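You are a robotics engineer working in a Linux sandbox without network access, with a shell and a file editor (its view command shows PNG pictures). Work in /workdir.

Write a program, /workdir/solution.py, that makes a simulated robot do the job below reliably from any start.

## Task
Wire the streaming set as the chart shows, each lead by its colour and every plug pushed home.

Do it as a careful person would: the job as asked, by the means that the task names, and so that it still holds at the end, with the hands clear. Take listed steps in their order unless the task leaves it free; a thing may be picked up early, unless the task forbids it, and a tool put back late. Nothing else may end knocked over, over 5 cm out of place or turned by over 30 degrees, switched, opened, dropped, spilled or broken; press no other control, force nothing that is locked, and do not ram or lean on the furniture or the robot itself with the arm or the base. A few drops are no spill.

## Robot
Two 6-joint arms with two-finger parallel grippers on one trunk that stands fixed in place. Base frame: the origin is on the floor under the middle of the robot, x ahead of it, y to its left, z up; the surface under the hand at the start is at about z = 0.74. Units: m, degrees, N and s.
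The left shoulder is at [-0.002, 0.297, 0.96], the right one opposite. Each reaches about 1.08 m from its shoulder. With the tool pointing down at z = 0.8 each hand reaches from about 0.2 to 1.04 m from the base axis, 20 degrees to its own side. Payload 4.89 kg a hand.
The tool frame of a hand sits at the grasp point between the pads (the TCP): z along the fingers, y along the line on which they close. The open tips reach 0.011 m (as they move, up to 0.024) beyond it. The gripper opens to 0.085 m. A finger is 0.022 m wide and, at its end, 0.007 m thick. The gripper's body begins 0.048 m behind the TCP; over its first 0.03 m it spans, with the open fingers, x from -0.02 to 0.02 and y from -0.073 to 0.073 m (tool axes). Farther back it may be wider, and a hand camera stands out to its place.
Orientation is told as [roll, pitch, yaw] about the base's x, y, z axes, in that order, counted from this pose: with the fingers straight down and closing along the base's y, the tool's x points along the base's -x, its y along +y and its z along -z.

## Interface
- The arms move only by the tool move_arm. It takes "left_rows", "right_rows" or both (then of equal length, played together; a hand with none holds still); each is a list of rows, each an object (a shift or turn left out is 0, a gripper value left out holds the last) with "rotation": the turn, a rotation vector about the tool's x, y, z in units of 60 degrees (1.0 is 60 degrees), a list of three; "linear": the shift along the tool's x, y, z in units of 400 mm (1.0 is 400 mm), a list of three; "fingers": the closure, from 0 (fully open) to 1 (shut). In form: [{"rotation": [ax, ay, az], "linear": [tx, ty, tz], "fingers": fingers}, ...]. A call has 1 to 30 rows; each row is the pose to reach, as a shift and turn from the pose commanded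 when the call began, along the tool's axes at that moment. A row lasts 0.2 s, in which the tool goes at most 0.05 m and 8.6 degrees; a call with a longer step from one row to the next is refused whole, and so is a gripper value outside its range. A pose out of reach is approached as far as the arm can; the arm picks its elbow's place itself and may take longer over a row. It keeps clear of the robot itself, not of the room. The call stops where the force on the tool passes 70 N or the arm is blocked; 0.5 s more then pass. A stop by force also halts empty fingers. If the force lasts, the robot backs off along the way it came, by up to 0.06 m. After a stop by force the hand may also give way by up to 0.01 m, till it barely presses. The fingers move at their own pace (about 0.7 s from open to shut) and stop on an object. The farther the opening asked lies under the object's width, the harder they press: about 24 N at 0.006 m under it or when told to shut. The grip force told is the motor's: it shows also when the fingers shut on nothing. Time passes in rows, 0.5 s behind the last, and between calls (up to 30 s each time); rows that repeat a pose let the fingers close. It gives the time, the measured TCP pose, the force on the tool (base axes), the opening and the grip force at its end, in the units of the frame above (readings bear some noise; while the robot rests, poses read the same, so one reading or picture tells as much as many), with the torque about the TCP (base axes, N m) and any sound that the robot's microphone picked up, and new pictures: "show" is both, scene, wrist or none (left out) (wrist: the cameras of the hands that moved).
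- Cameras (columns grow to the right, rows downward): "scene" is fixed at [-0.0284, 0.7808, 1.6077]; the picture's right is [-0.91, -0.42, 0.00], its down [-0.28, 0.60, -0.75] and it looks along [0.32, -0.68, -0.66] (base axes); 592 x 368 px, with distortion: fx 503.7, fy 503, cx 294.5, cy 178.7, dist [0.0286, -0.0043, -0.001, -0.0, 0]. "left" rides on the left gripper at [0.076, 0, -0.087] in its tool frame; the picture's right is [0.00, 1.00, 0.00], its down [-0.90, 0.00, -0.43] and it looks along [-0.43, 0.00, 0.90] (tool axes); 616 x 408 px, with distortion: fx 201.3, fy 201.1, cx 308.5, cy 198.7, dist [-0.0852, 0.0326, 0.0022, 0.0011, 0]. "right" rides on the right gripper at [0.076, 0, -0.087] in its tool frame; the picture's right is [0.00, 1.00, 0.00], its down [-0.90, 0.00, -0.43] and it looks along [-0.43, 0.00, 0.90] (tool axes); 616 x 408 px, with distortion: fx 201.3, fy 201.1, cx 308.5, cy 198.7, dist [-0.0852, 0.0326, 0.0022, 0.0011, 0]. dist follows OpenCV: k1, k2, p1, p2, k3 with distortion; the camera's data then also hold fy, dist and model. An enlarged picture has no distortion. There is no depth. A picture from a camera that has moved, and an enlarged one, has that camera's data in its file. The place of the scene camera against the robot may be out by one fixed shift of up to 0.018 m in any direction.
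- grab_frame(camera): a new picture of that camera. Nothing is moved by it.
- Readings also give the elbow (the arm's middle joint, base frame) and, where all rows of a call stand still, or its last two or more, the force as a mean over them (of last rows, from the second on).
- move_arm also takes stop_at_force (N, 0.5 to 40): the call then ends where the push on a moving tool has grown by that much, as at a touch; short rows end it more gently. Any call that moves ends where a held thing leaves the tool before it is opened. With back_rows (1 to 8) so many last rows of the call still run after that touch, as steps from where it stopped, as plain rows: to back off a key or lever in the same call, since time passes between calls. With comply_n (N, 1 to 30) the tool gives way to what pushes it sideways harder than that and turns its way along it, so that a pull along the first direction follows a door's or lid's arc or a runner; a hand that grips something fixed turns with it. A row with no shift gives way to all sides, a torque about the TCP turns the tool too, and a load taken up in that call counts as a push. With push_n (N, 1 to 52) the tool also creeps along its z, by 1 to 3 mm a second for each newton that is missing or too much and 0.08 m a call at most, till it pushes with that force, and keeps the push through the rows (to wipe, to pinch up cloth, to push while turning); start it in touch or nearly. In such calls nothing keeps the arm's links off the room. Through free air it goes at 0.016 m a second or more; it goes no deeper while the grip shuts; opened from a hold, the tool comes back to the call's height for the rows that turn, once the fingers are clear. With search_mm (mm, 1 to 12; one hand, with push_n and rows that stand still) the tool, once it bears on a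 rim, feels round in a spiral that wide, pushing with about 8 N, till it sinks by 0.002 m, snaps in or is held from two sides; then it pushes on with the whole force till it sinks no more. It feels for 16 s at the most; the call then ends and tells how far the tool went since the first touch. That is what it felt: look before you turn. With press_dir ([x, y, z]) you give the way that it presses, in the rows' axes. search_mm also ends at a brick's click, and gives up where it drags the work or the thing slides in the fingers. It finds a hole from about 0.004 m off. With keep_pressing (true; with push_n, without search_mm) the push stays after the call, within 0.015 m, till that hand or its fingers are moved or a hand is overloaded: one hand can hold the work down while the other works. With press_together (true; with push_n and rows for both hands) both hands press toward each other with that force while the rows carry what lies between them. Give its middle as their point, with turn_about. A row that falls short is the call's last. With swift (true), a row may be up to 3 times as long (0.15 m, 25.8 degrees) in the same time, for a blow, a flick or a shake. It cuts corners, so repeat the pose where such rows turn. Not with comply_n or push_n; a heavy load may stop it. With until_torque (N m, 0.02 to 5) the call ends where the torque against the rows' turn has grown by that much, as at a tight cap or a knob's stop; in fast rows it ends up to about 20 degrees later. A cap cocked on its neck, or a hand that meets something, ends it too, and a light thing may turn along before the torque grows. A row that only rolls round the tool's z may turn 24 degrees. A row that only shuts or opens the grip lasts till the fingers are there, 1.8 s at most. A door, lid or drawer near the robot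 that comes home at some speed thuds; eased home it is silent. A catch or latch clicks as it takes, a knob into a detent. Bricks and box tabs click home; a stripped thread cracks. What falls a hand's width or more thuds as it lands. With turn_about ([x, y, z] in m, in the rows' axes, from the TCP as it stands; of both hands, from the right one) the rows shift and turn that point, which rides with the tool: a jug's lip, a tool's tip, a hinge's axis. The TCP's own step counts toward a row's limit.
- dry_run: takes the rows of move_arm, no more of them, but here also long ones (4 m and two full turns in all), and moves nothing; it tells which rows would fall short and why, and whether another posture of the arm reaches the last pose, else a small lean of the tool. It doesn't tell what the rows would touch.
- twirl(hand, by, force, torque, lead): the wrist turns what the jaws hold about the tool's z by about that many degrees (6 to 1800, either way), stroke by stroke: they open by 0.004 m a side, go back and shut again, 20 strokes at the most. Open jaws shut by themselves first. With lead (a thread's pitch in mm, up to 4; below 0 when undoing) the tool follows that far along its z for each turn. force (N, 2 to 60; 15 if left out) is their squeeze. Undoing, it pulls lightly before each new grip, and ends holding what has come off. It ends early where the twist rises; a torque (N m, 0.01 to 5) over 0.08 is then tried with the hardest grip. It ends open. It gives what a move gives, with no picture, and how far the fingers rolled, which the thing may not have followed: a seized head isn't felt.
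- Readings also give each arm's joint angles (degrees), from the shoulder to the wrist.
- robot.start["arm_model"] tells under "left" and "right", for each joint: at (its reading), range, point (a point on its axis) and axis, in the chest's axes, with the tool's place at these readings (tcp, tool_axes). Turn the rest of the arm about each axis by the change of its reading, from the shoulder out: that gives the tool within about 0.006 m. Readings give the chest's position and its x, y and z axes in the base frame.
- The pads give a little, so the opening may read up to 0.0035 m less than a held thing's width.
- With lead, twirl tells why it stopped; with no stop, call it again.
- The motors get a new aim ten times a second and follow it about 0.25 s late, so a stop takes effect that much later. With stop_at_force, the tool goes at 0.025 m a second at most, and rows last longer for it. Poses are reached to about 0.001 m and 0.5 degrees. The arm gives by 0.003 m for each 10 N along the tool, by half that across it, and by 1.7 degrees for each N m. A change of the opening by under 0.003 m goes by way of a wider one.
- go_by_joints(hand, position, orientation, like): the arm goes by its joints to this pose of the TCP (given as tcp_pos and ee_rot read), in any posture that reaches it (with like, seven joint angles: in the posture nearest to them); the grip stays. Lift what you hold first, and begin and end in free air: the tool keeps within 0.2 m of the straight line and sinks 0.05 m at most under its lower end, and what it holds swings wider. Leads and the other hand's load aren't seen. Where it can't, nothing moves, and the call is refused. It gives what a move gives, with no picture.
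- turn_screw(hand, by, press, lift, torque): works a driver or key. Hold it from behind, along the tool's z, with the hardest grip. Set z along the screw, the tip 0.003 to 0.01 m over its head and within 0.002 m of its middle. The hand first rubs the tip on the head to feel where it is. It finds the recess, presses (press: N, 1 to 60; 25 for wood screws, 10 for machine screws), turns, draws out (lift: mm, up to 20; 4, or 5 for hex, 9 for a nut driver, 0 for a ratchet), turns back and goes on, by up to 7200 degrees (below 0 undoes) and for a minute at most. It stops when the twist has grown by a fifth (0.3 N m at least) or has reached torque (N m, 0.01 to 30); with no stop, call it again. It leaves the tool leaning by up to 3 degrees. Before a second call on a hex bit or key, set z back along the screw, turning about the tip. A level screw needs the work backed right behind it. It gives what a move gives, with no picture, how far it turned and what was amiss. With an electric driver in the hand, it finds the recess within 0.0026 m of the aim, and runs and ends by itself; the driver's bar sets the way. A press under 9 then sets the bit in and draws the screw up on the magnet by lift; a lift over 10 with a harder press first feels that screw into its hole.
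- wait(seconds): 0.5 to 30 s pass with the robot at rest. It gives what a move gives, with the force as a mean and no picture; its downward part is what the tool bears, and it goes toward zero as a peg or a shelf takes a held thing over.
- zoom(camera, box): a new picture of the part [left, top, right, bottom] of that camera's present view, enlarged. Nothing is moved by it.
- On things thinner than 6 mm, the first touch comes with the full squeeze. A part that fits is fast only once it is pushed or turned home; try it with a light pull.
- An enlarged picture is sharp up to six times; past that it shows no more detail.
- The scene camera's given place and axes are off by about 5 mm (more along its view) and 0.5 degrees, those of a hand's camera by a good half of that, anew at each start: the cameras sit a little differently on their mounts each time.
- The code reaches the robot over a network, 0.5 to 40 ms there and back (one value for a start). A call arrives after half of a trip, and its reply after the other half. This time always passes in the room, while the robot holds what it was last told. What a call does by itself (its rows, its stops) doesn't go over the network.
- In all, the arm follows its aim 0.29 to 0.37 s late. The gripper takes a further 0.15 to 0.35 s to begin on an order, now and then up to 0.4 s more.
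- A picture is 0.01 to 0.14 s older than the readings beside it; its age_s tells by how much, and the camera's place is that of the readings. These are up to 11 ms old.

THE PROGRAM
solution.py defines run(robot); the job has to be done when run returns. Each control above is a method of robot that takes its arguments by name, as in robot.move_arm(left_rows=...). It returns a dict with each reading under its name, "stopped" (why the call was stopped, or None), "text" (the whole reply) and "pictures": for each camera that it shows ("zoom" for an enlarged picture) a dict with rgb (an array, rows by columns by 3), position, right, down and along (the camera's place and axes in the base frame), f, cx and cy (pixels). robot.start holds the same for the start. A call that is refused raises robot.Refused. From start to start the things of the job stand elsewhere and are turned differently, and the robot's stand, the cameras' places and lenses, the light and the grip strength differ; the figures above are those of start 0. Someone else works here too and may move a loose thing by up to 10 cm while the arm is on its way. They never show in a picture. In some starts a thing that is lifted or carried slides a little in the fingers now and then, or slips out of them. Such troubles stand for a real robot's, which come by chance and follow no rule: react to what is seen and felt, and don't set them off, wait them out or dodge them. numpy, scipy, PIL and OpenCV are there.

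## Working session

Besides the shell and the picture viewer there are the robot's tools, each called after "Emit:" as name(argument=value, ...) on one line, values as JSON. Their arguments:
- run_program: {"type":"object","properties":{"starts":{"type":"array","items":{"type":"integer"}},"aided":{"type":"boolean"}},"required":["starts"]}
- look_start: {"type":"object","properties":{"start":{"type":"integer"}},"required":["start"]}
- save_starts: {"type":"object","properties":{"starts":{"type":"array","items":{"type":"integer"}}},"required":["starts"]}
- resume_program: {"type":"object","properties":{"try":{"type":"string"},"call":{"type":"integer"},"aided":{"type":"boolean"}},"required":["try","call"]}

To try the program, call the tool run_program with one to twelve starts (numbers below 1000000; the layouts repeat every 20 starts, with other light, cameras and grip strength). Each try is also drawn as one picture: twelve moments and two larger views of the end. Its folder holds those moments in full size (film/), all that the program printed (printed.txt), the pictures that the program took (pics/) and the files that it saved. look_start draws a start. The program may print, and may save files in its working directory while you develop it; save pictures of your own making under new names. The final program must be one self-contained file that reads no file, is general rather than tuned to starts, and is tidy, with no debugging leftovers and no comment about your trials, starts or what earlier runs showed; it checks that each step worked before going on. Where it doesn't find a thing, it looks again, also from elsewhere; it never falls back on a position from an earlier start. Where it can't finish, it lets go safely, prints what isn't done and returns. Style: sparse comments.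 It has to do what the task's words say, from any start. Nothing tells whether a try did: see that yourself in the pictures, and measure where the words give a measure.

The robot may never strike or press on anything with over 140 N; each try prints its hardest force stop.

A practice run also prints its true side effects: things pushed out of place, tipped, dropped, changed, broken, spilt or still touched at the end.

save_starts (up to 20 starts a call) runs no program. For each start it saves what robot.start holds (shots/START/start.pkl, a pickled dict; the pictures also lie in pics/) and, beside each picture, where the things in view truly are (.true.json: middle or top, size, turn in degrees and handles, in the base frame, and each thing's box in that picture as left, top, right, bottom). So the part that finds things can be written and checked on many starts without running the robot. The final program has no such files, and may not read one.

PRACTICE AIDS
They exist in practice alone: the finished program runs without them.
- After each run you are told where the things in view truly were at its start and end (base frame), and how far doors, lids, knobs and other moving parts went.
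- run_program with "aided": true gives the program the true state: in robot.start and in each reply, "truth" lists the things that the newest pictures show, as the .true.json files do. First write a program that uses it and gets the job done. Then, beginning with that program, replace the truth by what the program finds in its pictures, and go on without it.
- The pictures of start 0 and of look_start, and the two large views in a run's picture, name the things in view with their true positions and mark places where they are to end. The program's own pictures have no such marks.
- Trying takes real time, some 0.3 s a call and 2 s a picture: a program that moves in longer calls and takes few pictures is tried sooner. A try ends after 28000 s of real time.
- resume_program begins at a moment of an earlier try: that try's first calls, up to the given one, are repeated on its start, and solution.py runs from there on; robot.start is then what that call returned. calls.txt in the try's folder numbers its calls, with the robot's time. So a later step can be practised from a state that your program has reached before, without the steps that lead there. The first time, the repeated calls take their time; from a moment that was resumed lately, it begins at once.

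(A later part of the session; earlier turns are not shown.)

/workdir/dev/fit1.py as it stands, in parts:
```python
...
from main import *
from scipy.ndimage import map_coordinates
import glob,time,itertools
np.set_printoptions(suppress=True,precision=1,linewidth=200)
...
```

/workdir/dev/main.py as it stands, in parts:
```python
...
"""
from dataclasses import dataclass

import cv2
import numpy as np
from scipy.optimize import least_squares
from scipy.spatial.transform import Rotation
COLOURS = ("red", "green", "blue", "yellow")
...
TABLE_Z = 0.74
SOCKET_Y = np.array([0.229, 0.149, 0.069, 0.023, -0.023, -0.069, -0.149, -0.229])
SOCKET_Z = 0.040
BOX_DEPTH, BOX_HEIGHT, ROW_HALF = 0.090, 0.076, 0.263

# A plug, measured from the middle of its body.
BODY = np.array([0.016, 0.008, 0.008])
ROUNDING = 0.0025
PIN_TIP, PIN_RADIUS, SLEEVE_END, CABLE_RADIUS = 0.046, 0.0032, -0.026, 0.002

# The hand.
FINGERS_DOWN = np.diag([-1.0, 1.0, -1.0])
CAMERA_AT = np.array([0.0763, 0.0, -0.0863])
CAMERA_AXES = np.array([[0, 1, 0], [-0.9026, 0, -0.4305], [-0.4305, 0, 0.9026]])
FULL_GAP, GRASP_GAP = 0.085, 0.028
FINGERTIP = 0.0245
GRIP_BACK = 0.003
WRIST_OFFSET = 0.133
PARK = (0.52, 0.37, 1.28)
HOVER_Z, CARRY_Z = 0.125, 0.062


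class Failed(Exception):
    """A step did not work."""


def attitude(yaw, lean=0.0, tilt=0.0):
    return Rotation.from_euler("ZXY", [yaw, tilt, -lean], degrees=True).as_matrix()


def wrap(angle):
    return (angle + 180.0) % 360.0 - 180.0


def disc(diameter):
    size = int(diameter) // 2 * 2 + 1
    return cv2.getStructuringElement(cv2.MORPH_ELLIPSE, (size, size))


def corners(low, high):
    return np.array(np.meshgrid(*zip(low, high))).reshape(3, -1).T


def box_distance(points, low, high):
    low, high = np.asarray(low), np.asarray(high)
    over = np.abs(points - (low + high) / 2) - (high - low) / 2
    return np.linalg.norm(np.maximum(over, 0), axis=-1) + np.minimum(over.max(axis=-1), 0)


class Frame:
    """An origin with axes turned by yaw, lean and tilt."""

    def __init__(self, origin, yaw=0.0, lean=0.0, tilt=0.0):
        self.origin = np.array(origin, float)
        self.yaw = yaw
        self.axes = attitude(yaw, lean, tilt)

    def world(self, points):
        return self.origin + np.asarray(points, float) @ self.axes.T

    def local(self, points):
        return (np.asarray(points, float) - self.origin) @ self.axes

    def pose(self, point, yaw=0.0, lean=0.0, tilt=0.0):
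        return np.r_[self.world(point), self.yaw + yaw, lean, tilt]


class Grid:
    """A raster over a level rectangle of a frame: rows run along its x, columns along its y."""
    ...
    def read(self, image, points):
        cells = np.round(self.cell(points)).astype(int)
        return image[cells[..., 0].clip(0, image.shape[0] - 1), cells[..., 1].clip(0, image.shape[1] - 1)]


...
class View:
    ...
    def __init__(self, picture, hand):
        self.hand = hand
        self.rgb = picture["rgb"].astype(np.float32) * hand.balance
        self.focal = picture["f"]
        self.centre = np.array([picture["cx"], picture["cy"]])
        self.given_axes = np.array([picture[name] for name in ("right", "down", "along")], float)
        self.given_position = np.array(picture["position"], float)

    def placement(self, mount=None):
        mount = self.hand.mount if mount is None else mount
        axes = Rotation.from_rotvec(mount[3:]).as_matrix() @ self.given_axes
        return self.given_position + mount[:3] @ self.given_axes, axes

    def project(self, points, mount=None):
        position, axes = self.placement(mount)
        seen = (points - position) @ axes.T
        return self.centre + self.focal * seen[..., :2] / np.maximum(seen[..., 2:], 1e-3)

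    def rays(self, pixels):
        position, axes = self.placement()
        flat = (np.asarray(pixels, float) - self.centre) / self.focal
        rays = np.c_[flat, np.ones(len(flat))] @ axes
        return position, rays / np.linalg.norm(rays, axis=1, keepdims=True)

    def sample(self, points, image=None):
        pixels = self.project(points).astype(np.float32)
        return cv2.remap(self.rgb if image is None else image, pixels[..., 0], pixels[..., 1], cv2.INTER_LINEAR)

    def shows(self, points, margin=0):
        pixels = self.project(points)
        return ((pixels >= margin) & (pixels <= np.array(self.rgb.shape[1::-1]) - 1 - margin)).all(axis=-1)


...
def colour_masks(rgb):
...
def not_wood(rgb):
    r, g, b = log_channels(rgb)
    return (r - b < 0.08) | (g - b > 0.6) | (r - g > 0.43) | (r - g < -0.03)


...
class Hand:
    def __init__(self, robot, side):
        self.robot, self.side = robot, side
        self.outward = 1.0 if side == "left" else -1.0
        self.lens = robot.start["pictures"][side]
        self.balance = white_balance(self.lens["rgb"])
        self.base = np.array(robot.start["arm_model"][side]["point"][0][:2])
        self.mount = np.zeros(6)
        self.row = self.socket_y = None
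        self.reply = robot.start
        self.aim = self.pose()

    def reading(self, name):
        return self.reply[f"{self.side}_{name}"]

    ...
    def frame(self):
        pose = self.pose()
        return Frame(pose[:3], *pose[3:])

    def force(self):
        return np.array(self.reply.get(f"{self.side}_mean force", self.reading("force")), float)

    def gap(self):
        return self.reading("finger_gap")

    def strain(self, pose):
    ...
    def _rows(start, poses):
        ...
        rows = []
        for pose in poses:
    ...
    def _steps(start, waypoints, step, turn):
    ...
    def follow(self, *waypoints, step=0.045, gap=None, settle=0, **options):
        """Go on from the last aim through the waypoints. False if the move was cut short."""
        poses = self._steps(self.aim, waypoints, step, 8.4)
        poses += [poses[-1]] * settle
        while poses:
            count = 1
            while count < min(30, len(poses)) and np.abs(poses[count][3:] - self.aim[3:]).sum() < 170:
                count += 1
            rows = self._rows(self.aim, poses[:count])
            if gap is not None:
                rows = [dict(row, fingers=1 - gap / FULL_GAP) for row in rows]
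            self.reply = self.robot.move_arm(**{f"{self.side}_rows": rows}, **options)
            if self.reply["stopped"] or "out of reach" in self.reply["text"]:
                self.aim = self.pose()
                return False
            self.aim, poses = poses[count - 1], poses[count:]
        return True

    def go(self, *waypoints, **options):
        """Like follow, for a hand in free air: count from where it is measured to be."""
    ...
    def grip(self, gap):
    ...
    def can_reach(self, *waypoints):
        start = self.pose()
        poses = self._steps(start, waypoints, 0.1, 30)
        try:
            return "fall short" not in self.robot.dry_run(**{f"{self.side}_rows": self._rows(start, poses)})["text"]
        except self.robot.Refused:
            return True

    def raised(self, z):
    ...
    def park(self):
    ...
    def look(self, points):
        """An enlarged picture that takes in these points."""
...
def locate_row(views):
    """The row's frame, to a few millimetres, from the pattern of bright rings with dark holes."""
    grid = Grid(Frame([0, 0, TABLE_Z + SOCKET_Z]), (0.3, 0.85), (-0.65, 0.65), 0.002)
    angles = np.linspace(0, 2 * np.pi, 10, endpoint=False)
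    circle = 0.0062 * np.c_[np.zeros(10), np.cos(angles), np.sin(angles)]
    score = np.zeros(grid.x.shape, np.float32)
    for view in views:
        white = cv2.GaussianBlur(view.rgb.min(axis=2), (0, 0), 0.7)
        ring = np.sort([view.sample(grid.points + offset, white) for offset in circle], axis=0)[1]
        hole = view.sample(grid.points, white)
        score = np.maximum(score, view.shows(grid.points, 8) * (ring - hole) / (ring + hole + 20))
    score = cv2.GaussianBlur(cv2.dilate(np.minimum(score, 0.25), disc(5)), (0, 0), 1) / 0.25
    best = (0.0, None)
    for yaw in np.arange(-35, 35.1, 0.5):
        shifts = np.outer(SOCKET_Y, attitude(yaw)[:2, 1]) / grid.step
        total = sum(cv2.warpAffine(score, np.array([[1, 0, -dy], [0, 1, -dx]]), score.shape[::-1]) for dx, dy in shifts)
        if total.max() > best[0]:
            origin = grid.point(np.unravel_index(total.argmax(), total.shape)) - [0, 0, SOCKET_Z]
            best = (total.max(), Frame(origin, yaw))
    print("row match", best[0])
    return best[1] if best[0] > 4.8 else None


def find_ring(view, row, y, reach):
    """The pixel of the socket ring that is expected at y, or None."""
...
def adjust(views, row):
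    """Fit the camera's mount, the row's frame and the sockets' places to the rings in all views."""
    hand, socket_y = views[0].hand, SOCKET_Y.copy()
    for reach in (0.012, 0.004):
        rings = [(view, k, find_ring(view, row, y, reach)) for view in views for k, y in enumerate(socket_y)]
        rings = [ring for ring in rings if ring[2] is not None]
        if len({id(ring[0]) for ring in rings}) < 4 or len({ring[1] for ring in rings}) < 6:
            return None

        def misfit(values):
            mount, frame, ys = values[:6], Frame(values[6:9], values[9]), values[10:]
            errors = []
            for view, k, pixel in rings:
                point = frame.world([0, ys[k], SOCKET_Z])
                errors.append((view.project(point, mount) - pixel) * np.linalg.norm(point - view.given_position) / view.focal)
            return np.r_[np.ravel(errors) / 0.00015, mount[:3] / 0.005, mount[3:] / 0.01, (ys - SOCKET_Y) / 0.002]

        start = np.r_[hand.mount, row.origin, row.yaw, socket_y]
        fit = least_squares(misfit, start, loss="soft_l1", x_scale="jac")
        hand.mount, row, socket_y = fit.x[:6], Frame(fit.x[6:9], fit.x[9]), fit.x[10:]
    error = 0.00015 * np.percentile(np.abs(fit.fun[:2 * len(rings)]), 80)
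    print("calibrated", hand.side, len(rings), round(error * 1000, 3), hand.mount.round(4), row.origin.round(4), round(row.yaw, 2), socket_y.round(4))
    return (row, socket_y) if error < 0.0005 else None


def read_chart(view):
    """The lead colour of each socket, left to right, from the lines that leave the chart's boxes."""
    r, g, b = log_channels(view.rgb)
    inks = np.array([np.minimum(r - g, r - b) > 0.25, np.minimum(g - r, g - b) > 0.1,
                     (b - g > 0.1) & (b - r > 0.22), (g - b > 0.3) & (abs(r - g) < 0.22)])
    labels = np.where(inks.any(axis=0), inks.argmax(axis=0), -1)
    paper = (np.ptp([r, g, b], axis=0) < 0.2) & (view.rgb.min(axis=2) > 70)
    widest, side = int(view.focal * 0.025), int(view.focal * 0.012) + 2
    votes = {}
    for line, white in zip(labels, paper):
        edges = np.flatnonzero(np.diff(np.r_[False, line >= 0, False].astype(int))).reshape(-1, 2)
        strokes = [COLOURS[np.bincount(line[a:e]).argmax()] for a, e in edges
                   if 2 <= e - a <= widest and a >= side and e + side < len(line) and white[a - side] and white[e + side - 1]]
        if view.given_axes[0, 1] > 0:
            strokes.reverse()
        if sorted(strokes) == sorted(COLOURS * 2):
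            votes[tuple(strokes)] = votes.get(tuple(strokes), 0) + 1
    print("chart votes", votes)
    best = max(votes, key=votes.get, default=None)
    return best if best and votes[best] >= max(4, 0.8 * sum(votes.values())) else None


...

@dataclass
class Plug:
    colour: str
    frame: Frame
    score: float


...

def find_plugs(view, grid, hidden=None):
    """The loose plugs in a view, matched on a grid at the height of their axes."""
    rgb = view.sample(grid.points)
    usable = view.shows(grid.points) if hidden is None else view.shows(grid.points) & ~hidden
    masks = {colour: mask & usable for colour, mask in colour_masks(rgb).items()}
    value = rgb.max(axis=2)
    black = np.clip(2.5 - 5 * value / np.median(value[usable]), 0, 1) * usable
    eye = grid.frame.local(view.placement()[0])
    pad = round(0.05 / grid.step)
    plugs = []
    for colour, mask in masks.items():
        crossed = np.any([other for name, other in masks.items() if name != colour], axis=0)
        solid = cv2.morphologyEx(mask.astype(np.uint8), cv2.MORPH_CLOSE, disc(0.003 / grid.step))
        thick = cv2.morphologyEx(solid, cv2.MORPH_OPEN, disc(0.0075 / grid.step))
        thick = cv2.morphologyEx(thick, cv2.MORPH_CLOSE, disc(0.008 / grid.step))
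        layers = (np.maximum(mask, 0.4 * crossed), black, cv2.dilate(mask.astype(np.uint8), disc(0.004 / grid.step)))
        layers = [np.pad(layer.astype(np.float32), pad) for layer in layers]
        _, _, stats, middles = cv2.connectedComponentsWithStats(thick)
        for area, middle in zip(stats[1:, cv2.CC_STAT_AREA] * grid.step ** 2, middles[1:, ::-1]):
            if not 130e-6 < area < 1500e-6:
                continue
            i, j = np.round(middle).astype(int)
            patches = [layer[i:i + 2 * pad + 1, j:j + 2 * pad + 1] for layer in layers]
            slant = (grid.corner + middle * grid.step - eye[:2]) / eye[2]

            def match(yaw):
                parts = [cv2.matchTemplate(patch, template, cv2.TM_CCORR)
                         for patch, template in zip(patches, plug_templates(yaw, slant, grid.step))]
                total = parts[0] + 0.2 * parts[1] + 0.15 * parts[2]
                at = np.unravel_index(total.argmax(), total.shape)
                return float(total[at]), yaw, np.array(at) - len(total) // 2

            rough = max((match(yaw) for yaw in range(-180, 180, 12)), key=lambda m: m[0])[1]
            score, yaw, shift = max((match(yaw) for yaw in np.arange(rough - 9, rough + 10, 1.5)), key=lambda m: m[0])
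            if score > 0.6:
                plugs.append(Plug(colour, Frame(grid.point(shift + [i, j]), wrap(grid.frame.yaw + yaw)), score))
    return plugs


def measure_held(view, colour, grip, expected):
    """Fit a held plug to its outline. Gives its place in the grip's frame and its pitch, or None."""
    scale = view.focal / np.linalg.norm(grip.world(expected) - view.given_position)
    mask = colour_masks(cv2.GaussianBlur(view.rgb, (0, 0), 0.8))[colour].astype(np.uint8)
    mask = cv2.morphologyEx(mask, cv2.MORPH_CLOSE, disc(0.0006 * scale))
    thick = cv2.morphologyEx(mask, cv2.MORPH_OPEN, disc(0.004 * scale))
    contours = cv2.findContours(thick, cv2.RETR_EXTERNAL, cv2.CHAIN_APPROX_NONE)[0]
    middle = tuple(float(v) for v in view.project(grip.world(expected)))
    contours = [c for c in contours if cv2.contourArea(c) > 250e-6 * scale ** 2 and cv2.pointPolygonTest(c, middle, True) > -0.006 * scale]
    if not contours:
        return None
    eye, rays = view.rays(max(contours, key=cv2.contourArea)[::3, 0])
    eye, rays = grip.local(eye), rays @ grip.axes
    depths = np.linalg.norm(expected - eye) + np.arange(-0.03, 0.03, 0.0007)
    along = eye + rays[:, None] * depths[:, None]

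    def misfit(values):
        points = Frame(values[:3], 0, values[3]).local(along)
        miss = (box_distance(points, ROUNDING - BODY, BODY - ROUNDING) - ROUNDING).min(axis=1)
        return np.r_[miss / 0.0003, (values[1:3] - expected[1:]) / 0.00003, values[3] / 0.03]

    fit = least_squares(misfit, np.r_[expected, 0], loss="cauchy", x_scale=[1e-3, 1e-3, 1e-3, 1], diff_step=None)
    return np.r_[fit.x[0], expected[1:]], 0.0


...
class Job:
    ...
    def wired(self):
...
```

```bash
cd /workdir && cp dev/main.py dev/main_v1.py && python3 - <<'E'
s=open('dev/main.py').read()
head=s[:s.index('def measure_held(')]
def rep(a,b,n=1):
    global head
    assert head.count(a)>=1,a
    head=head.replace(a,b) if n==0 else head.replace(a,b,n)
rep('from dataclasses import dataclass\n','from collections import Counter\nfrom dataclasses import dataclass\nfrom itertools import product\n')
rep('from scipy.optimize','from scipy.ndimage import map_coordinates\nfrom scipy.optimize')
rep('''BOX_DEPTH, BOX_HEIGHT, ROW_HALF = 0.090, 0.076, 0.263
''','''BOX_DEPTH, BOX_HEIGHT, ROW_HALF = 0.090, 0.076, 0.263
TABLE_EDGE = -0.26
''')
rep('''ROUNDING = 0.0025
PIN_TIP, PIN_RADIUS, SLEEVE_END, CABLE_RADIUS = 0.046, 0.0032, -0.026, 0.002
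''','''ROUNDING = 0.0021
PIN_TIP, PIN_RADIUS = 0.046, 0.0032
SLEEVE_END, SLEEVE_RADIUS, CABLE_RADIUS = -0.0257, 0.0037, 0.002
PIN_LENGTH = PIN_TIP - BODY[0]
CABLE_SPAN = 0.33
''')
rep('''FULL_GAP, GRASP_GAP = 0.085, 0.028
FINGERTIP = 0.0245
GRIP_BACK = 0.003
''','''FULL_GAP, GRASP_GAP, NARROW_GAP = 0.085, 0.028, 0.013
FINGERTIP = 0.0245
GRIP_BACK, GRIP_ABOVE = 0.003, 0.0185
''')
rep('''HOVER_Z, CARRY_Z = 0.125, 0.062
''','''HOVER_Z, CARRY_Z = 0.125, 0.07
SNAG_FORCE, PUSH_FORCE = 5, 30
HEMMED_IN = 3.0
''')
rep('''    """A step did not work."""
''','''    """A step did not work."""

    def __init__(self, reason, weight=1):
        super().__init__(reason)
        self.weight = weight
''')
rep("        self.yaw = yaw\n","        self.yaw, self.lean = yaw, lean\n")
rep('''class Frame:
''','''def cleaned(mask, closing=0, opening=0):
    mask = cv2.morphologyEx(mask.astype(np.uint8), cv2.MORPH_CLOSE, disc(closing))
    return cv2.morphologyEx(mask, cv2.MORPH_OPEN, disc(opening)) > 0


class Frame:
''')
rep('''        self.given_position = np.array(picture["position"], float)
''','''        self.given_position = np.array(picture["position"], float)
        self.hidden = np.zeros(self.rgb.shape[:2], np.uint8)
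''')
rep('''    def rays(self, pixels):
        position, axes = self.placement()
        flat = (np.asarray(pixels, float) - self.centre) / self.focal
        rays = np.c_[flat, np.ones(len(flat))] @ axes
        return position, rays / np.linalg.norm(rays, axis=1, keepdims=True)

''','')
rep('''        return ((pixels >= margin) & (pixels <= np.array(self.rgb.shape[1::-1]) - 1 - margin)).all(axis=-1)
''','''        inside = ((pixels >= margin) & (pixels <= np.array(self.rgb.shape[1::-1]) - 1 - margin)).all(axis=-1)
        return inside & (self.sample(np.atleast_3d(points.T).T, self.hidden) == 0).reshape(inside.shape)

    def hide(self, points):
        """Leave out the part of the picture that a convex solid covers."""
        pixels = self.project(points).clip(-2e4, 2e4).astype(np.int32)
        cv2.fillConvexPoly(self.hidden, cv2.convexHull(pixels), 1)
''')
rep('''        self.reply = robot.start
        self.aim = self.pose()
''','''        self.reply = robot.start
        self.aim = self.pose()
        self.snapped = False
''')
rep('''        return np.array(self.reply.get(f"{self.side}_mean force", self.reading("force")), float)

    def gap(self):
        return self.reading("finger_gap")
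''','''        return float(np.linalg.norm(self.reading("force")))

    def holds_plug(self):
        return -0.004 < self.reading("finger_gap") - 2 * BODY[1] < 0.005
''')
rep('''            if self.reply["stopped"] or''','''            self.snapped |= "snap" in str(self.reply.get("heard"))
            if self.reply["stopped"] or''')
rep('''        start = self.pose()
        poses = self._steps(start, waypoints, 0.1, 30)
        try:
            return "fall short" not in self.robot.dry_run(**{f"{self.side}_rows": self._rows(start, poses)})["text"]
''','''        try:
            return "fall short" not in self.robot.dry_run(**{f"{self.side}_rows": self._rows(self.pose(), waypoints)})["text"]
''')
rep('''    score: float
''','''    score: float = 0.0
    view: View = None

    def footprint(self, grid, margin):
        x, y, _ = np.moveaxis(self.frame.local(grid.points), -1, 0)
        body = (abs(x) < BODY[0] + margin) & (abs(y) < BODY[1] + margin)
        return body | (abs(y) < PIN_RADIUS + margin) & (x > SLEEVE_END - margin) & (x < PIN_TIP + margin)
''')
rep('@dataclass\nclass Plug','@dataclass(eq=False)\nclass Plug')
rep('def find_plugs(view, grid, hidden=None):','def find_plugs(view, grid):')
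rep('view.shows(grid.points) if hidden is None else view.shows(grid.points) & ~hidden','view.shows(grid.points)')
rep('''        solid = cv2.morphologyEx(mask.astype(np.uint8), cv2.MORPH_CLOSE, disc(0.003 / grid.step))
        thick = cv2.morphologyEx(solid, cv2.MORPH_OPEN, disc(0.0075 / grid.step))
        thick = cv2.morphologyEx(thick, cv2.MORPH_CLOSE, disc(0.008 / grid.step))
''','''        thick = cleaned(cleaned(mask, 0.003 / grid.step, 0.0075 / grid.step), 0.008 / grid.step)
''')
rep('connectedComponentsWithStats(thick)','connectedComponentsWithStats(thick.astype(np.uint8))')
rep('''            if score > 0.6:
                plugs.append(Plug(colour, Frame(grid.point(shift + [i, j]), wrap(grid.frame.yaw + yaw)), score))''','''            debug("seen", colour, grid.frame.local(grid.point(shift + [i, j]))[:2].round(3), round(yaw), round(score, 2))
            if score > 0.85:
                plugs.append(Plug(colour, Frame(grid.point(shift + [i, j]), wrap(grid.frame.yaw + yaw)), score, view))''')
rep('    print("row match"','    debug("row match"')
rep('    print("calibrated"','    debug("calibrated"')
rep('    print("chart votes"','    debug("chart votes"')
open('dev/head.py','w').write(head)
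E
cat > dev/tail.py <<'E'
def outline_marks(view, grip, held):
    """Pixels on the edge of a held plug's colour: round the body, and at both ends of the black sleeve."""
    half = BODY - 0.0005 - ROUNDING
    core = grip.world(held.world(corners(-half, half)))
    angles = np.radians(np.arange(7.5, 360, 15))
    outward = np.c_[np.cos(angles), np.sin(angles)]
    pixels = view.project(core)
    radii = ROUNDING * view.focal / np.linalg.norm(core - view.given_position, axis=1)
    nearest = (outward @ pixels.T + radii).argmax(axis=1)
    angles = np.radians([-50, -25, 0, 25, 50])
    arc = np.c_[np.zeros(5), np.sin(angles), np.cos(angles)]
    sleeve = np.vstack([[-BODY[0], 0, 0] + SLEEVE_RADIUS * arc, [SLEEVE_END, 0, 0] + CABLE_RADIUS * arc[1:4]])
    return np.vstack([pixels[nearest] + outward * radii[nearest, None], view.project(grip.world(held.world(sleeve)))])


def measure_held(view, colour, grip, expected):
    """A held plug's frame within the grip's, or None if it does not sit between the pads as it should."""
    scale = view.focal / np.linalg.norm(grip.world(expected) - view.given_position)
    mask = cleaned(colour_masks(cv2.GaussianBlur(view.rgb, (0, 0), 0.8))[colour], 0.0006 * scale, 0.0012 * scale)
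    outside, inside = (cv2.distanceTransform(part.astype(np.uint8), cv2.DIST_L2, 5).clip(0, 200) for part in (~mask, mask))
    distance = cv2.GaussianBlur(outside - inside, (0, 0), 1.0) / scale
    spread = np.array([0.006, 0.001, 0.003, 3.0, 8.0])

    def misses(change):
        marks = outline_marks(view, grip, Frame(expected + change[:3], 0, *change[3:]))
        return map_coordinates(distance, marks.T[::-1], order=1, mode="nearest")

    def misfit(change):
        return np.r_[misses(change) / 0.00045, change / spread]

    starts = np.array(list(product(np.arange(-0.015, 0.016, 0.003), [0], (-0.005, 0, 0.006, 0.012), range(-24, 25, 12), [0])))
    starts = sorted(starts, key=lambda change: np.log1p((misfit(change) / 3) ** 2).sum())
    fit = min((least_squares(misfit, start, loss="cauchy", x_scale=spread) for start in starts[:4]), key=lambda f: f.cost)
    strays = (abs(misses(fit.x)) > 0.0008).sum()
    debug("fit", (fit.x[:3] * 1000).round(1), fit.x[3:].round(1), "cost", round(fit.cost, 1), "strays", strays)
    if strays > 6 or abs(fit.x[3]) > 20:
        return None
    return Frame(expected + fit.x[:3] * [1, 0, 1], 0, fit.x[3])


def measure_seated(view, row, y, colour):
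    """How far the plug in the socket at y stands out from home, judged by its black sleeve; None if not seen."""
    step = 0.0002
    x = np.arange(-0.085, -0.003, step)
    facing = (row.local(view.placement()[0]) - [0, y, SOCKET_Z]) * [0, 1, 1]
    line = np.c_[x, np.full_like(x, y), np.full_like(x, SOCKET_Z)] + 0.0029 * facing / np.linalg.norm(facing)
    rgb = view.sample(row.world(line[None]), cv2.GaussianBlur(view.rgb, (0, 0), 0.7))[0]
    coloured, value = colour_masks(rgb)[colour], rgb.max(axis=1)
    gaps = np.flatnonzero(np.diff(np.r_[True, coloured, True].astype(int))).reshape(-1, 2)
    for a, e in gaps[::-1]:
        if a >= 10 and e + 30 <= len(x) and 0.006 < (e - a) * step < 0.013 and coloured[a - 10:a].mean() > 0.7 and \
                coloured[e:e + 30].mean() > 0.8 and np.median(value[a:e]) < np.median(value[e:e + 30]):
            return (SLEEVE_END - 3 * BODY[0]) / 2 - (x[a] + x[e - 1]) / 2
    return None


# ---------------------------------------------------------------- grasps

def gripper_points():
    """Points on the gripper's hull at the grasp opening: x toward the pin, z up from the fingertips."""
    half = GRASP_GAP / 2
    profile = np.array([[0.000, 0.011, half + 0.007], [0.010, 0.011, half + 0.009], [0.016, 0.013, half + 0.014],
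                        [0.036, 0.014, half + 0.016], [0.045, 0.018, half + 0.031], [0.095, 0.020, 0.066],
                        [0.120, 0.038, 0.060]])
    heights = np.arange(0, 0.121, 0.004)
    points = []
    for z, x, y in zip(heights, *(np.interp(heights, profile[:, 0], profile[:, k]) for k in (1, 2))):
        points += [(a * x, b, z) for a in (-1, 0, 1) for b in (-y, -(y + half) / 2, -half, half, (y + half) / 2, y)]
    return np.vstack([points, corners((-0.105, -0.025, 0.092), (-0.055, 0.025, 0.12))])


GRIPPER = gripper_points()


@dataclass
class Grasp:
    """The fingers come down with this opening, this far along the plug's axis, and slide to its body."""
    cost: float
    tilt: float
    slide: float
    opening: float
    height: float

    def fingertips(self, plug, along=0.0, up=0.0):
        drop = BODY[2] - self.height
        point = plug.frame.world([along - GRIP_BACK, drop * np.tan(np.radians(self.tilt)), up - drop])
        return Frame(point, plug.frame.yaw, 0, self.tilt)

    def pose(self, plug, along=0.0, up=0.0):
        return np.r_[self.fingertips(plug, along, up).world([0, 0, FINGERTIP]), plug.frame.yaw, 0, self.tilt]


class Clutter:
    """What lies round a plug: things to keep off, plugs and raised cables that can be nudged, and flat cables."""

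    def __init__(self, plug, plugs, wired, row):
        view = plug.view
        self.grid = grid = Grid(plug.frame, (-0.075, 0.085), (-0.04, 0.04), 0.001)
        eye = plug.frame.local(view.placement()[0])
        margin = 0.003 + BODY[2] * np.hypot(*eye[:2]) / eye[2]
        others = [other for other in plugs if other is not plug]
        layers = [grid.points + [0, 0, z] for z in (0, 0.012, 0.024)]
        masks = [{colour: cleaned(mask & view.shows(points), 0, 2) for colour, mask in colour_masks(view.sample(points)).items()}
                 for points in layers]
        own, free = plug.footprint(grid, -0.001), ~plug.footprint(grid, margin)
        self.cables = np.any(list(masks[0].values()), axis=0) & free
        self.movable = np.any([other.footprint(grid, 0.0) for other in others] + [own & free], axis=0)
        self.pinned = False
        for colour in set(COLOURS) - {plug.colour}:
            on_top = masks[0][colour] & own
            self.pinned |= (on_top & (grid.x > BODY[0])).sum() > 6
            if colour in wired or on_top.sum() > 10:
                self.movable |= np.any([mask[colour] for mask in masks], axis=0)
        things = not_wood(view.sample(grid.points)) & view.shows(grid.points) & (row.local(grid.points)[..., 0] > TABLE_EDGE)
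        self.things = cleaned(things & free & ~np.any([other.footprint(grid, margin) for other in others] + [own], axis=0), 0, 11)

    def cover(self, layer, start, end, opening=GRASP_GAP):
        """Whether the fingers, or the gap between them, pass over a layer between two places on the axis."""
        x, y = self.grid.x + GRIP_BACK, abs(self.grid.y)
        swept = (x > min(start, end) - 0.013) & (x < max(start, end) + 0.013) & (y < opening / 2 + 0.0095)
        return layer[swept].sum() > 6


def plan_grasp(plug, row, solids, clutter):
    """The cheapest way to bring the fingers round a plug, or None if the boxes leave no room."""
    landings = [(slide, GRASP_GAP) for slide in (0, 0.008, -0.008, 0.016, -0.016, 0.026, -0.026, 0.038, -0.038, 0.05, -0.05, 0.064)]
    landings += [(slide, NARROW_GAP) for slide in (0.034, -0.036, 0.044, -0.046, 0.054, 0.064)]
    grasps = []
    for slide, opening in landings:
        cost = 8 * abs(slide) + 0.15 * (slide < 0) + 0.15 * (opening < GRASP_GAP)
        cost += HEMMED_IN * clutter.cover(clutter.movable, slide, slide, opening) + 0.4 * clutter.cover(clutter.movable, 0, slide)
        cost += HEMMED_IN * clutter.cover(clutter.things, 0, slide)
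        height = 0.0047 if clutter.cover(clutter.cables, 0, slide) else 0.002
        for tilt in (0, 6, -6, 11, -11, 16, -16, 21, -21):
            lowest = 0.001 + (GRASP_GAP / 2 + 0.007) * abs(np.sin(np.radians(tilt)))
            grasps.append(Grasp(cost + 0.03 * abs(tilt), tilt, slide, opening, max(height, lowest)))
    for grasp in sorted(grasps, key=lambda grasp: grasp.cost):
        points = row.local(np.vstack([grasp.fingertips(plug, grasp.slide * part).world(GRIPPER) for part in (0, 0.5, 1)]))
        if min(box_distance(points, *solid).min() for solid in solids) > 0.002:
            return grasp
    return None


def cable_in_fingers(view, colour, grip, held):
    """Whether another lead's colour shows on the held plug's top or beside it."""
    grid = Grid(Frame(grip.world(held + [0, 0, BODY[2]]), grip.yaw), (-0.012, 0.010), (-0.009, 0.009), 0.0005)
    masks = colour_masks(view.sample(grid.points))
    return any(cleaned(mask, 0, 3).sum() > 40 for name, mask in masks.items() if name != colour)


# ---------------------------------------------------------------- routes

class Table:
    """What lies in front of the boxes: the loose plugs, and how crowded any spot is."""

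    def __init__(self, row, wired):
        self.row, self.wired = row, wired
        self.level = Frame(row.world([0, 0, BODY[2]]), row.yaw)
        self.grid = Grid(self.level, (-0.36, 0.06), (-0.5, 0.5), 0.002)
        self.things = self.grid.x > 0
        self.cables = {colour: np.zeros_like(self.things) for colour in COLOURS}
        self.plugs = []
        self.room = {}

    def add(self, view, span):
        found = find_plugs(view, Grid(self.level, (-0.36, 0.06), (span[0] - 0.05, span[1] + 0.05), 0.001))
        for plug in sorted(found, key=lambda plug: -plug.score):
            same = [p for p in self.plugs if p.colour == plug.colour and np.linalg.norm(p.frame.origin - plug.frame.origin) < 0.014]
            if all(plug.score > p.score for p in same):
                self.plugs = [p for p in self.plugs if p not in same] + [plug]
        rgb, shown = view.sample(self.grid.points), view.shows(self.grid.points)
        self.things |= cleaned(not_wood(rgb) & shown, 0, 5)
        for colour, mask in colour_masks(rgb).items():
            self.cables[colour] |= mask & shown

    def ends(self, colour):
        """The best seen loose plugs of a lead."""
        return sorted((plug for plug in self.plugs if plug.colour == colour), key=lambda plug: -plug.score)[:2 - self.wired[colour]]

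    def place(self, plug):
        return self.row.local(plug.frame.origin)[:2]

    def crowding(self, colour, spot):
        """The cost of leaving a plug of this colour at a spot: 0 with a hand's room all round."""
        if colour not in self.room:
            taken = self.things.copy()
            for plug in self.ends(colour):
                taken &= ~plug.footprint(self.grid, 0.009)
            for name in set(COLOURS) - {colour}:
                for plug in self.ends(name):
                    taken |= plug.footprint(self.grid, 0.0)
                if self.wired[name]:
                    taken |= cv2.dilate(cleaned(self.cables[name], 2).astype(np.uint8), disc(10)) > 0
            self.room[colour] = cv2.distanceTransform((~taken).astype(np.uint8), cv2.DIST_L2, 5) * self.grid.step
        return 40 * max(0.0, 0.05 - float(self.grid.read(self.room[colour], self.row.world([*spot, 0]))))


# A route lists (x, y, z, yaw) of the carried plug in the row's frame. y is the socket's place, other_y its twin's.

def closing_routes(y, other_y):
    """For a lead's second plug: high, so that the loop hangs straight before it is laid down; failing that, low."""
    return [[(-0.12, y + np.clip((other_y - y) / 2, -0.04, 0.04), 0.2, 0)], [(-0.075, y, CARRY_Z, 0)]]


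def direct_route(table, plug, y, other_y):
    """For a lead's first plug, while its far end stays where it is or trails along the table."""
    twins = [other for other in table.ends(plug.colour) if other is not plug]
    if not twins or (table.place(twins[0])[1] - y) * (other_y - y) < 0:
        return None
    sleeve, rest = np.array([SLEEVE_END - BODY[0], y]), table.place(twins[0])
    span, lane = np.linalg.norm(rest - sleeve), table.place(plug) - rest
    rest = rest + max(0.0, span - CABLE_SPAN) * lane / np.linalg.norm(lane)
    route = [(-0.075, y, CARRY_Z, 0)] if span > 0.29 else [(-0.12, y, 0.16, 0)]
    return table.crowding(plug.colour, rest) + 10 * max(0.0, 0.27 - span), [route]


def laying_route(table, plug, y, other_y):
    """For a lead's first plug: draw the lead out, lift it clear and lower its far end on a free spot."""
    side, options = np.sign(other_y - y), []
    for reach, angle in product((0.28, 0.25, 0.22), range(45, 81, 5)):
        along = attitude(-side * angle)[:2, 0]
        spot = np.array([SLEEVE_END - BODY[0], y]) - reach * along
        cost = 4 * (0.28 - reach) + table.crowding(plug.colour, spot) + table.crowding(plug.colour, spot - 0.04 * along) / 2
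        options.append((cost + 100 * max(0.0, TABLE_EDGE + 0.045 - spot[0], abs(spot[1]) - 0.27), -side * angle, spot + 0.08 * along))
    cost, heading, hang = min(options, key=lambda option: option[0])
    (x0, y0), yaw = table.place(plug), plug.frame.yaw - table.row.yaw
    drawn = np.clip(y0 + 0.2 * np.sin(np.radians(yaw)), -0.28, 0.28)
    between = 0.4 * hang + 0.6 * np.array([-0.1, y])
    route = [(min(x0, -0.14), drawn, 0.12, yaw), (-0.17, 0.9 * drawn, 0.3, yaw), (*hang, 0.46, heading), (*hang, 0.36, heading),
             (*between, 0.25, heading), (-0.12, y + 0.01 * side, 0.14, 0.4 * heading)]
    return 1.0 + cost, [route]


@dataclass
class Step:
    """Take a plug, loose or from the socket source, to a socket by the first of the routes that is free."""
    cost: float
    hand: Hand
    plug: Plug
    socket: int
    routes: list
    source: int = None


# ---------------------------------------------------------------- the job

class Job:
    def __init__(self, robot):
        self.troubles = (Failed, robot.Refused)
        self.hands = [Hand(robot, "right"), Hand(robot, "left")]
        self.hand = self.hands[0]
        self.row, self.socket_y = None, SOCKET_Y
        self.chart = self.order = self.table = None
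        self.filled, self.home = set(), set()
        self.setbacks, self.misses = [], Counter()
        self.carried = None

    def use(self, hand):
        if hand is not self.hand:
            self.hand.park()
            self.hand = hand
        if hand.row:
            self.row, self.socket_y = hand.row, hand.socket_y

    def rise(self):
        return self.hand.raised((self.row.origin[2] if self.row else TABLE_Z) + HOVER_Z)

    # Finding things

    def find_row(self):
        for x, y in ((0.38, 0.0), (0.46, 0.0), (0.38, 0.15), (0.38, -0.15), (0.31, 0.0)):
            self.hand.go(np.array([x, y, TABLE_Z + 0.26, 0, 30, 0]), gap=FULL_GAP, settle=2)
            z = TABLE_Z + SOCKET_Z
            views = [self.hand.look(corners((x + 0.08, y + a, z), (x + 0.33, y + b, z))) for a, b in ((-0.3, 0.0), (0.0, 0.3))]
            row = locate_row(views)
            if row and self.calibrate(row):
                return

    def calibrate(self, row):
        """Look at the sockets from several sides, which also shows how the camera sits on the hand."""
        hand, views = self.hand, []
        stands = [(0.15, 0, 40), (0.04, -45, 35), (0.0, 0, 5), (-0.04, 45, 35), (-0.15, 0, 40),
                  (0.0, 0, 50), (-0.1, -30, 20), (0.1, 30, 20)]
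        for y, yaw, lean in stands:
            camera = Frame([0, y - 0.04 * np.sign(yaw), SOCKET_Z], yaw, lean).world([-0.055, 0, 0.205])
            point = Frame(camera, yaw, lean).world(-CAMERA_AT @ FINGERS_DOWN)
            point[2] = max(point[2], HOVER_Z)
            hand.go(row.pose(point, yaw, lean), gap=FULL_GAP, settle=3)
            near = SOCKET_Y[abs(SOCKET_Y - y) < 0.115]
            views.append(hand.look(row.world(corners((0, near.min() - 0.025, 0.02), (0, near.max() + 0.025, 0.06)))))
            found = adjust(views, row) if len(views) >= 5 else None
            if found:
                self.row, self.socket_y = hand.row, hand.socket_y = found
                return True
        return False

    def find_chart(self):
        for x, z, lean in ((-0.06, 0.27, 60), (-0.02, 0.24, 65), (-0.1, 0.32, 55)):
            self.hand.go(self.row.pose([x, 0, z], 0, lean), gap=FULL_GAP, settle=2)
            self.chart = read_chart(self.hand.look(self.row.world(corners((0.2, -0.22, 0.12), (0.26, 0.22, 0.3)))))
            if self.chart:
                print("chart, left to right:", ", ".join(self.chart))
                return

    def sockets(self, colour):
        return [k for k, name in enumerate(self.chart) if name == colour]

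    def solids(self):
        """The boxes, their knobs and the plugs in them."""
        solids = [((0, -ROW_HALF, 0), (BOX_DEPTH, ROW_HALF, BOX_HEIGHT)), ((0.048, -0.24, 0), (0.07, 0.24, 0.09))]
        return solids + [((-0.042, y - 0.009, SOCKET_Z - 0.009), (0, y + 0.009, SOCKET_Z + 0.009)) for y in self.socket_y[list(self.filled)]]

    def look_at_table(self, points):
        view = self.hand.look(points)
        for solid in self.solids():
            view.hide(self.row.world(corners(*solid) - [0.001, 0, 0]))
        return view

    def survey(self, places):
        self.table = Table(self.row, Counter(self.chart[k] for k in self.filled))
        for x, y in places:
            self.hand.go(self.rise(), self.row.pose([x, y, 0.28], 0, -10), gap=GRASP_GAP, settle=2)
            for span in ((y - 0.46, y + 0.04), (y - 0.04, y + 0.46)):
                self.table.add(self.look_at_table(self.row.world(corners((-0.3, span[0], 0), (0.0, span[1], 0)))), span)

    def sight(self, plug):
        """Hover over a plug and find it afresh, with the plugs round it."""
        for _ in range(3):
            hover = np.r_[plug.frame.world([0.06, 0, 0])[:2], self.row.origin[2] + HOVER_Z, plug.frame.yaw, 0, 0]
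            if not self.hand.go(self.rise(), hover, gap=GRASP_GAP, settle=2):
                raise Failed("no way to the plug")
            view = self.look_at_table(plug.frame.world(corners((-0.07, -0.09, 0), (0.09, 0.09, 0))))
            plugs = find_plugs(view, Grid(plug.frame, (-0.08, 0.1), (-0.11, 0.11), 0.0005))
            distances = {p: np.linalg.norm(p.frame.origin - plug.frame.origin) for p in plugs if p.colour == plug.colour}
            if not distances:
                raise Failed("the plug is no longer there")
            before, plug = plug, min(distances, key=distances.get)
            turn = wrap(plug.frame.yaw - before.frame.yaw)
            plug.frame = Frame(plug.frame.origin, before.frame.yaw + turn)
            debug("sighted", self.row.local(plug.frame.origin)[:2].round(3), round(plug.frame.yaw), round(plug.score, 2))
            if distances[plug] > 0.05 or abs(turn) > 60:
                raise Failed("the plug has been moved")
            if distances[plug] < 0.02 and abs(turn) < 25:
                return plug, plugs
        raise Failed("the plug keeps moving")

    def inspect(self, socket):
        """How far the plug in a socket stands out from home; None if there is none."""
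        y = self.socket_y[socket]
        for x, side, z in ((-0.025, 0, HOVER_Z), (-0.07, 0.03, 0.15), (-0.045, -0.04, 0.15)):
            self.hand.go(self.rise(), self.row.pose([x, y + side, z]), gap=GRASP_GAP + 2 * abs(side) / 3, settle=2)
            view = self.hand.look(self.row.world(corners((-0.09, y - 0.03, SOCKET_Z), (0.02, y + 0.03, SOCKET_Z))))
            short = measure_seated(view, self.row, y, self.chart[socket])
            debug("stands out", socket, short and round(short * 1000, 1))
            if short is not None or find_ring(view, self.row, y, 0.003) is not None:
                return short
        return 0.0 if socket in self.home else None

    # Choosing the next step

    def lead_order(self):
        """One side's leads, then the other's. The foremost lead goes last, as finished loops do not reach its plugs."""
        lane = {colour: np.mean([self.table.place(plug)[0] for plug in self.table.ends(colour)] or [-0.15]) for colour in COLOURS}
        side = {colour: SOCKET_Y[self.sockets(colour)].mean() > 0 for colour in COLOURS}
        first = [colour for colour in COLOURS if side[colour] != side[min(lane, key=lane.get)]]
        first.sort(key=lambda colour: np.ptp(SOCKET_Y[self.sockets(colour)]))
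        return first + sorted(set(COLOURS) - set(first), key=lambda colour: -lane[colour])

    def route_poses(self, route):
        return [self.row.pose([x, y, z + GRIP_ABOVE], yaw) for x, y, z, yaw in route]

    def setback(self, plug, hand=None):
        return sum(weight * (0.7 + 0.5 * (who is hand)) for weight, who, other in self.setbacks
                   if other.colour == plug.colour and np.linalg.norm(other.frame.origin - plug.frame.origin) < 0.03)

    def steps(self, plug, cost, source=None):
        """The ways to wire a plug, with either hand."""
        pair = self.sockets(plug.colour)
        for socket, twin in (pair, pair[::-1]):
            y, other_y = self.socket_y[[socket, twin]]
            closing = twin in self.filled and source is None
            if socket in self.filled and source is None:
                continue
            # A second plug turns the way that leaves its loop without a curl.
            middle = self.row.yaw + 60 * np.sign(y - other_y) * closing
            plug.frame = Frame(plug.frame.origin, middle + wrap(plug.frame.yaw - middle))
            ways = [(0.0, closing_routes(y, other_y))] if closing else [laying_route(self.table, plug, y, other_y)]
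            if not closing and source is None:
                ways.append(direct_route(self.table, plug, y, other_y))
            for (extra, routes), hand in product(filter(None, ways), self.hands):
                poses = [plug.frame.pose([0, 0, 0]), self.row.pose([-0.05, y, 0]), *self.route_poses(routes[0])]
                extra += 3 * max(map(hand.strain, poses)) + self.setback(plug, hand) + 0.2 * (hand is not self.hand)
                debug("option", plug.colour, self.table.place(plug).round(2), socket, len(routes[0]), hand.side, round(cost, 2), round(extra, 2))
                yield Step(cost + extra, hand, plug, socket, routes, source)

    def loose_steps(self, colour, cost=0.0):
        steps = []
        for plug in self.table.ends(colour):
            grasp = plan_grasp(plug, self.row, self.solids(), Clutter(plug, self.table.plugs, self.table.wired, self.row))
            if grasp:
                steps += self.steps(plug, cost + min(grasp.cost, 2.0))
        return steps

    def choose(self):
        """Finish a lead that is half wired, if need be by taking it out and laying it afresh; else begin the next."""
        for places in ([(-0.08, 0.0)], [(-0.12, 0.2), (-0.12, -0.2)]):
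            self.survey(places)
            self.order = self.order or self.lead_order()
            begun = [colour for colour in self.order if self.table.wired[colour] == 1]
            waiting = [colour for colour in self.order if self.table.wired[colour] == 0]
            if begun:
                steps = self.loose_steps(begun[0]) if self.misses[begun[0]] < 3 else []
            else:
                steps = [step for rank, colour in enumerate(waiting) for step in self.loose_steps(colour, 1.8 * rank)]
            if steps or begun and self.misses[begun[0]] >= 3:
                break
        if begun and not steps:
            source, = self.filled.intersection(self.sockets(begun[0]))
            seated = Frame(self.row.world([-BODY[0], self.socket_y[source], SOCKET_Z]), self.row.yaw)
            steps = list(self.steps(Plug(begun[0], seated), 0.0, source))
        return min(steps, key=lambda step: step.cost, default=None)

    # Handling plugs

    def pick(self, step):
        """Take a loose plug by its body and lift it. Gives where its middle should be in the grip."""
        hand = self.hand
        plug, plugs = self.sight(step.plug)
        clutter = Clutter(plug, plugs, self.table.wired, self.row)
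        grasp = plan_grasp(plug, self.row, self.solids(), clutter)
        debug("grasp", grasp and [round(float(v), 4) for v in vars(grasp).values()], "pinned" * bool(clutter.pinned))
        if grasp is None or grasp.cost >= HEMMED_IN and self.setback(plug) < 2:
            raise Failed("there is no room for the fingers", 3)
        high, low, down = (grasp.pose(plug, grasp.slide, up) for up in (0.085, 0.025, 0))
        if not hand.can_reach(high, down, grasp.pose(plug), *self.route_poses(step.routes[0])):
            raise Failed("this hand does not reach")
        hand.go(high, low, step=0.03, gap=grasp.opening, settle=2)
        free = hand.go(down, step=0.005, stop_at_force=5) or hand.pose()[2] - down[2] < 0.003
        if free and grasp.slide:
            hand.grip(GRASP_GAP)
            free = hand.go(grasp.pose(plug), step=0.005, stop_at_force=6) or np.linalg.norm((hand.pose() - grasp.pose(plug))[:3]) < 0.004
        if not free:
            raise Failed("the fingers met something")
        hand.grip(0.0)
        held = hand.frame().local(plug.frame.origin) * [1, 0, 1]
        debug("gripped", hand.reading("finger_gap"), (held * 1000).round(1), round(hand.force(), 1))
        if not hand.holds_plug():
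            raise Failed("the fingers missed the plug")
        if clutter.cover(clutter.cables, 0, grasp.slide) and cable_in_fingers(self.look_at_held(held), plug.colour, hand.frame(), held):
            raise Failed("another lead is between the fingers", 2)
        self.carried = plug.colour
        back = -0.04 * clutter.pinned
        lifted = grasp.pose(plug, back, CARRY_Z - BODY[2])
        clear = lifted.copy()
        clear[:3] -= self.row.axes[:, 0] * max(0.0, self.row.local(lifted[:3])[0] + 0.075)
        if not self.travel([grasp.pose(plug, back, 0.01)] * bool(back) + [lifted, clear]):
            raise Failed("the lead is caught", 2)
        return held

    def look_at_held(self, held):
        return self.hand.look(self.hand.frame().world(held + corners((-0.046, -0.016, -0.008), (0.04, 0.016, 0.008))))

    def travel(self, poses):
        """Carry a plug through the poses. Where its lead catches, come back the same way and give False."""
        hand, trail = self.hand, [self.hand.pose()]
        for pose in poses:
            if np.abs(pose - trail[-1]).max() < 1e-4:
                continue
            free = hand.go(pose, step=0.02, stop_at_force=SNAG_FORCE) and hand.force() < SNAG_FORCE + 2
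            if not hand.holds_plug():
                raise Failed("the plug slipped out")
            if not free:
                debug("snag at", self.row.local(hand.pose()[:3]).round(3), round(hand.force(), 1))
                hand.go(*trail[::-1], step=0.02, stop_at_force=SNAG_FORCE)
                return False
            trail.append(pose)
        return True

    def pose_for(self, held, socket, depth, up=0.0):
        """The hand's pose that holds the plug level, with its pin's tip this deep in the socket."""
        offset = attitude(0, -held.lean) @ held.world([PIN_TIP, 0, 0])
        return self.row.pose([depth, self.socket_y[socket], SOCKET_Z + up] - offset, 0, -held.lean)

    def carry(self, step, expected):
        """Bring a plug before its socket and see how it sits in the fingers."""
        hand = self.hand
        ready = self.pose_for(Frame(expected), step.socket, -0.022, 0.004)
        if not any(self.travel(self.route_poses(route) + [ready]) for route in step.routes):
            raise Failed("the lead is caught", 2)
        for pose in (ready, self.pose_for(Frame(expected), step.socket, -0.06, 0.03)):
            hand.go(pose, step=0.02, settle=2)
            held = measure_held(self.look_at_held(expected), step.plug.colour, hand.frame(), expected)
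            if held and hand.holds_plug():
                return held
        raise Failed("the plug sits badly in the fingers")

    def advance(self, distance, **options):
        """Move along the sockets' axis from the last aim."""
        return self.hand.follow(self.hand.aim + np.r_[self.row.axes[:, 0] * distance, 0, 0, 0], **options)

    def insert(self, held, socket):
        hand = self.hand

        def depth():
            return self.row.local(hand.frame().world(held.world([PIN_TIP, 0, 0])))[0]

        hand.go(self.pose_for(held, socket, -0.014), self.pose_for(held, socket, -0.005), step=0.01, settle=2)
        self.filled.add(socket)
        hand.snapped = False
        entered = hand.go(self.pose_for(held, socket, 0.012), step=0.003, comply_n=3, stop_at_force=16)
        debug("entered", entered, round(depth() * 1000, 1), round(hand.force(), 1))
        if not entered and depth() < 0.008:
            hand.go(self.pose_for(held, socket, -0.004), settle=2)
            hand.follow(hand.aim, settle=1, push_n=15, search_mm=8, press_dir=[-1, 0, 0])
            debug("searched", round(depth() * 1000, 1), round(hand.force(), 1))
            if depth() < 0.008:
                hand.go(self.pose_for(held, socket, -0.025), step=0.005)
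                raise Failed("the pin did not enter")
        self.carried = None
        self.push(PIN_LENGTH - depth())

    def push(self, distance):
        """Push the held plug on until it snaps, resists too hard or the fingers come to the box."""
        hand, length = self.hand, distance + 0.002
        for _ in range(8):
            room = -0.0105 - self.row.local(hand.pose()[:3])[0]
            if hand.snapped or room < 0.0015 or hand.force() > PUSH_FORCE:
                break
            self.advance(min(length, room), step=0.004, settle=2, stop_at_force=PUSH_FORCE)
            debug("pushed", hand.snapped, round(hand.force(), 1))
            length = 0.002
        hand.follow(hand.pose(), settle=1)

    def regrip(self, socket, short):
        """Take hold of a plug that is in a socket."""
        hand = self.hand
        point = np.array([-BODY[0] - short - GRIP_BACK - 0.002, self.socket_y[socket], SOCKET_Z + GRIP_ABOVE])
        hand.go(self.rise(), self.row.pose([*point[:2], HOVER_Z]), self.row.pose(point + [0, 0, 0.03]), gap=GRASP_GAP, settle=2)
        if not hand.go(self.row.pose(point), step=0.005, stop_at_force=SNAG_FORCE):
            raise Failed("the fingers met something")
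        hand.grip(0.0)
        hand.snapped = False
        if not hand.holds_plug():
            raise Failed("the fingers missed the plug")

    def unplug(self, socket):
        self.regrip(socket, 0.0)
        self.home.discard(socket)
        if not self.advance(-PIN_LENGTH - 0.025, step=0.004, stop_at_force=40) or not self.hand.holds_plug():
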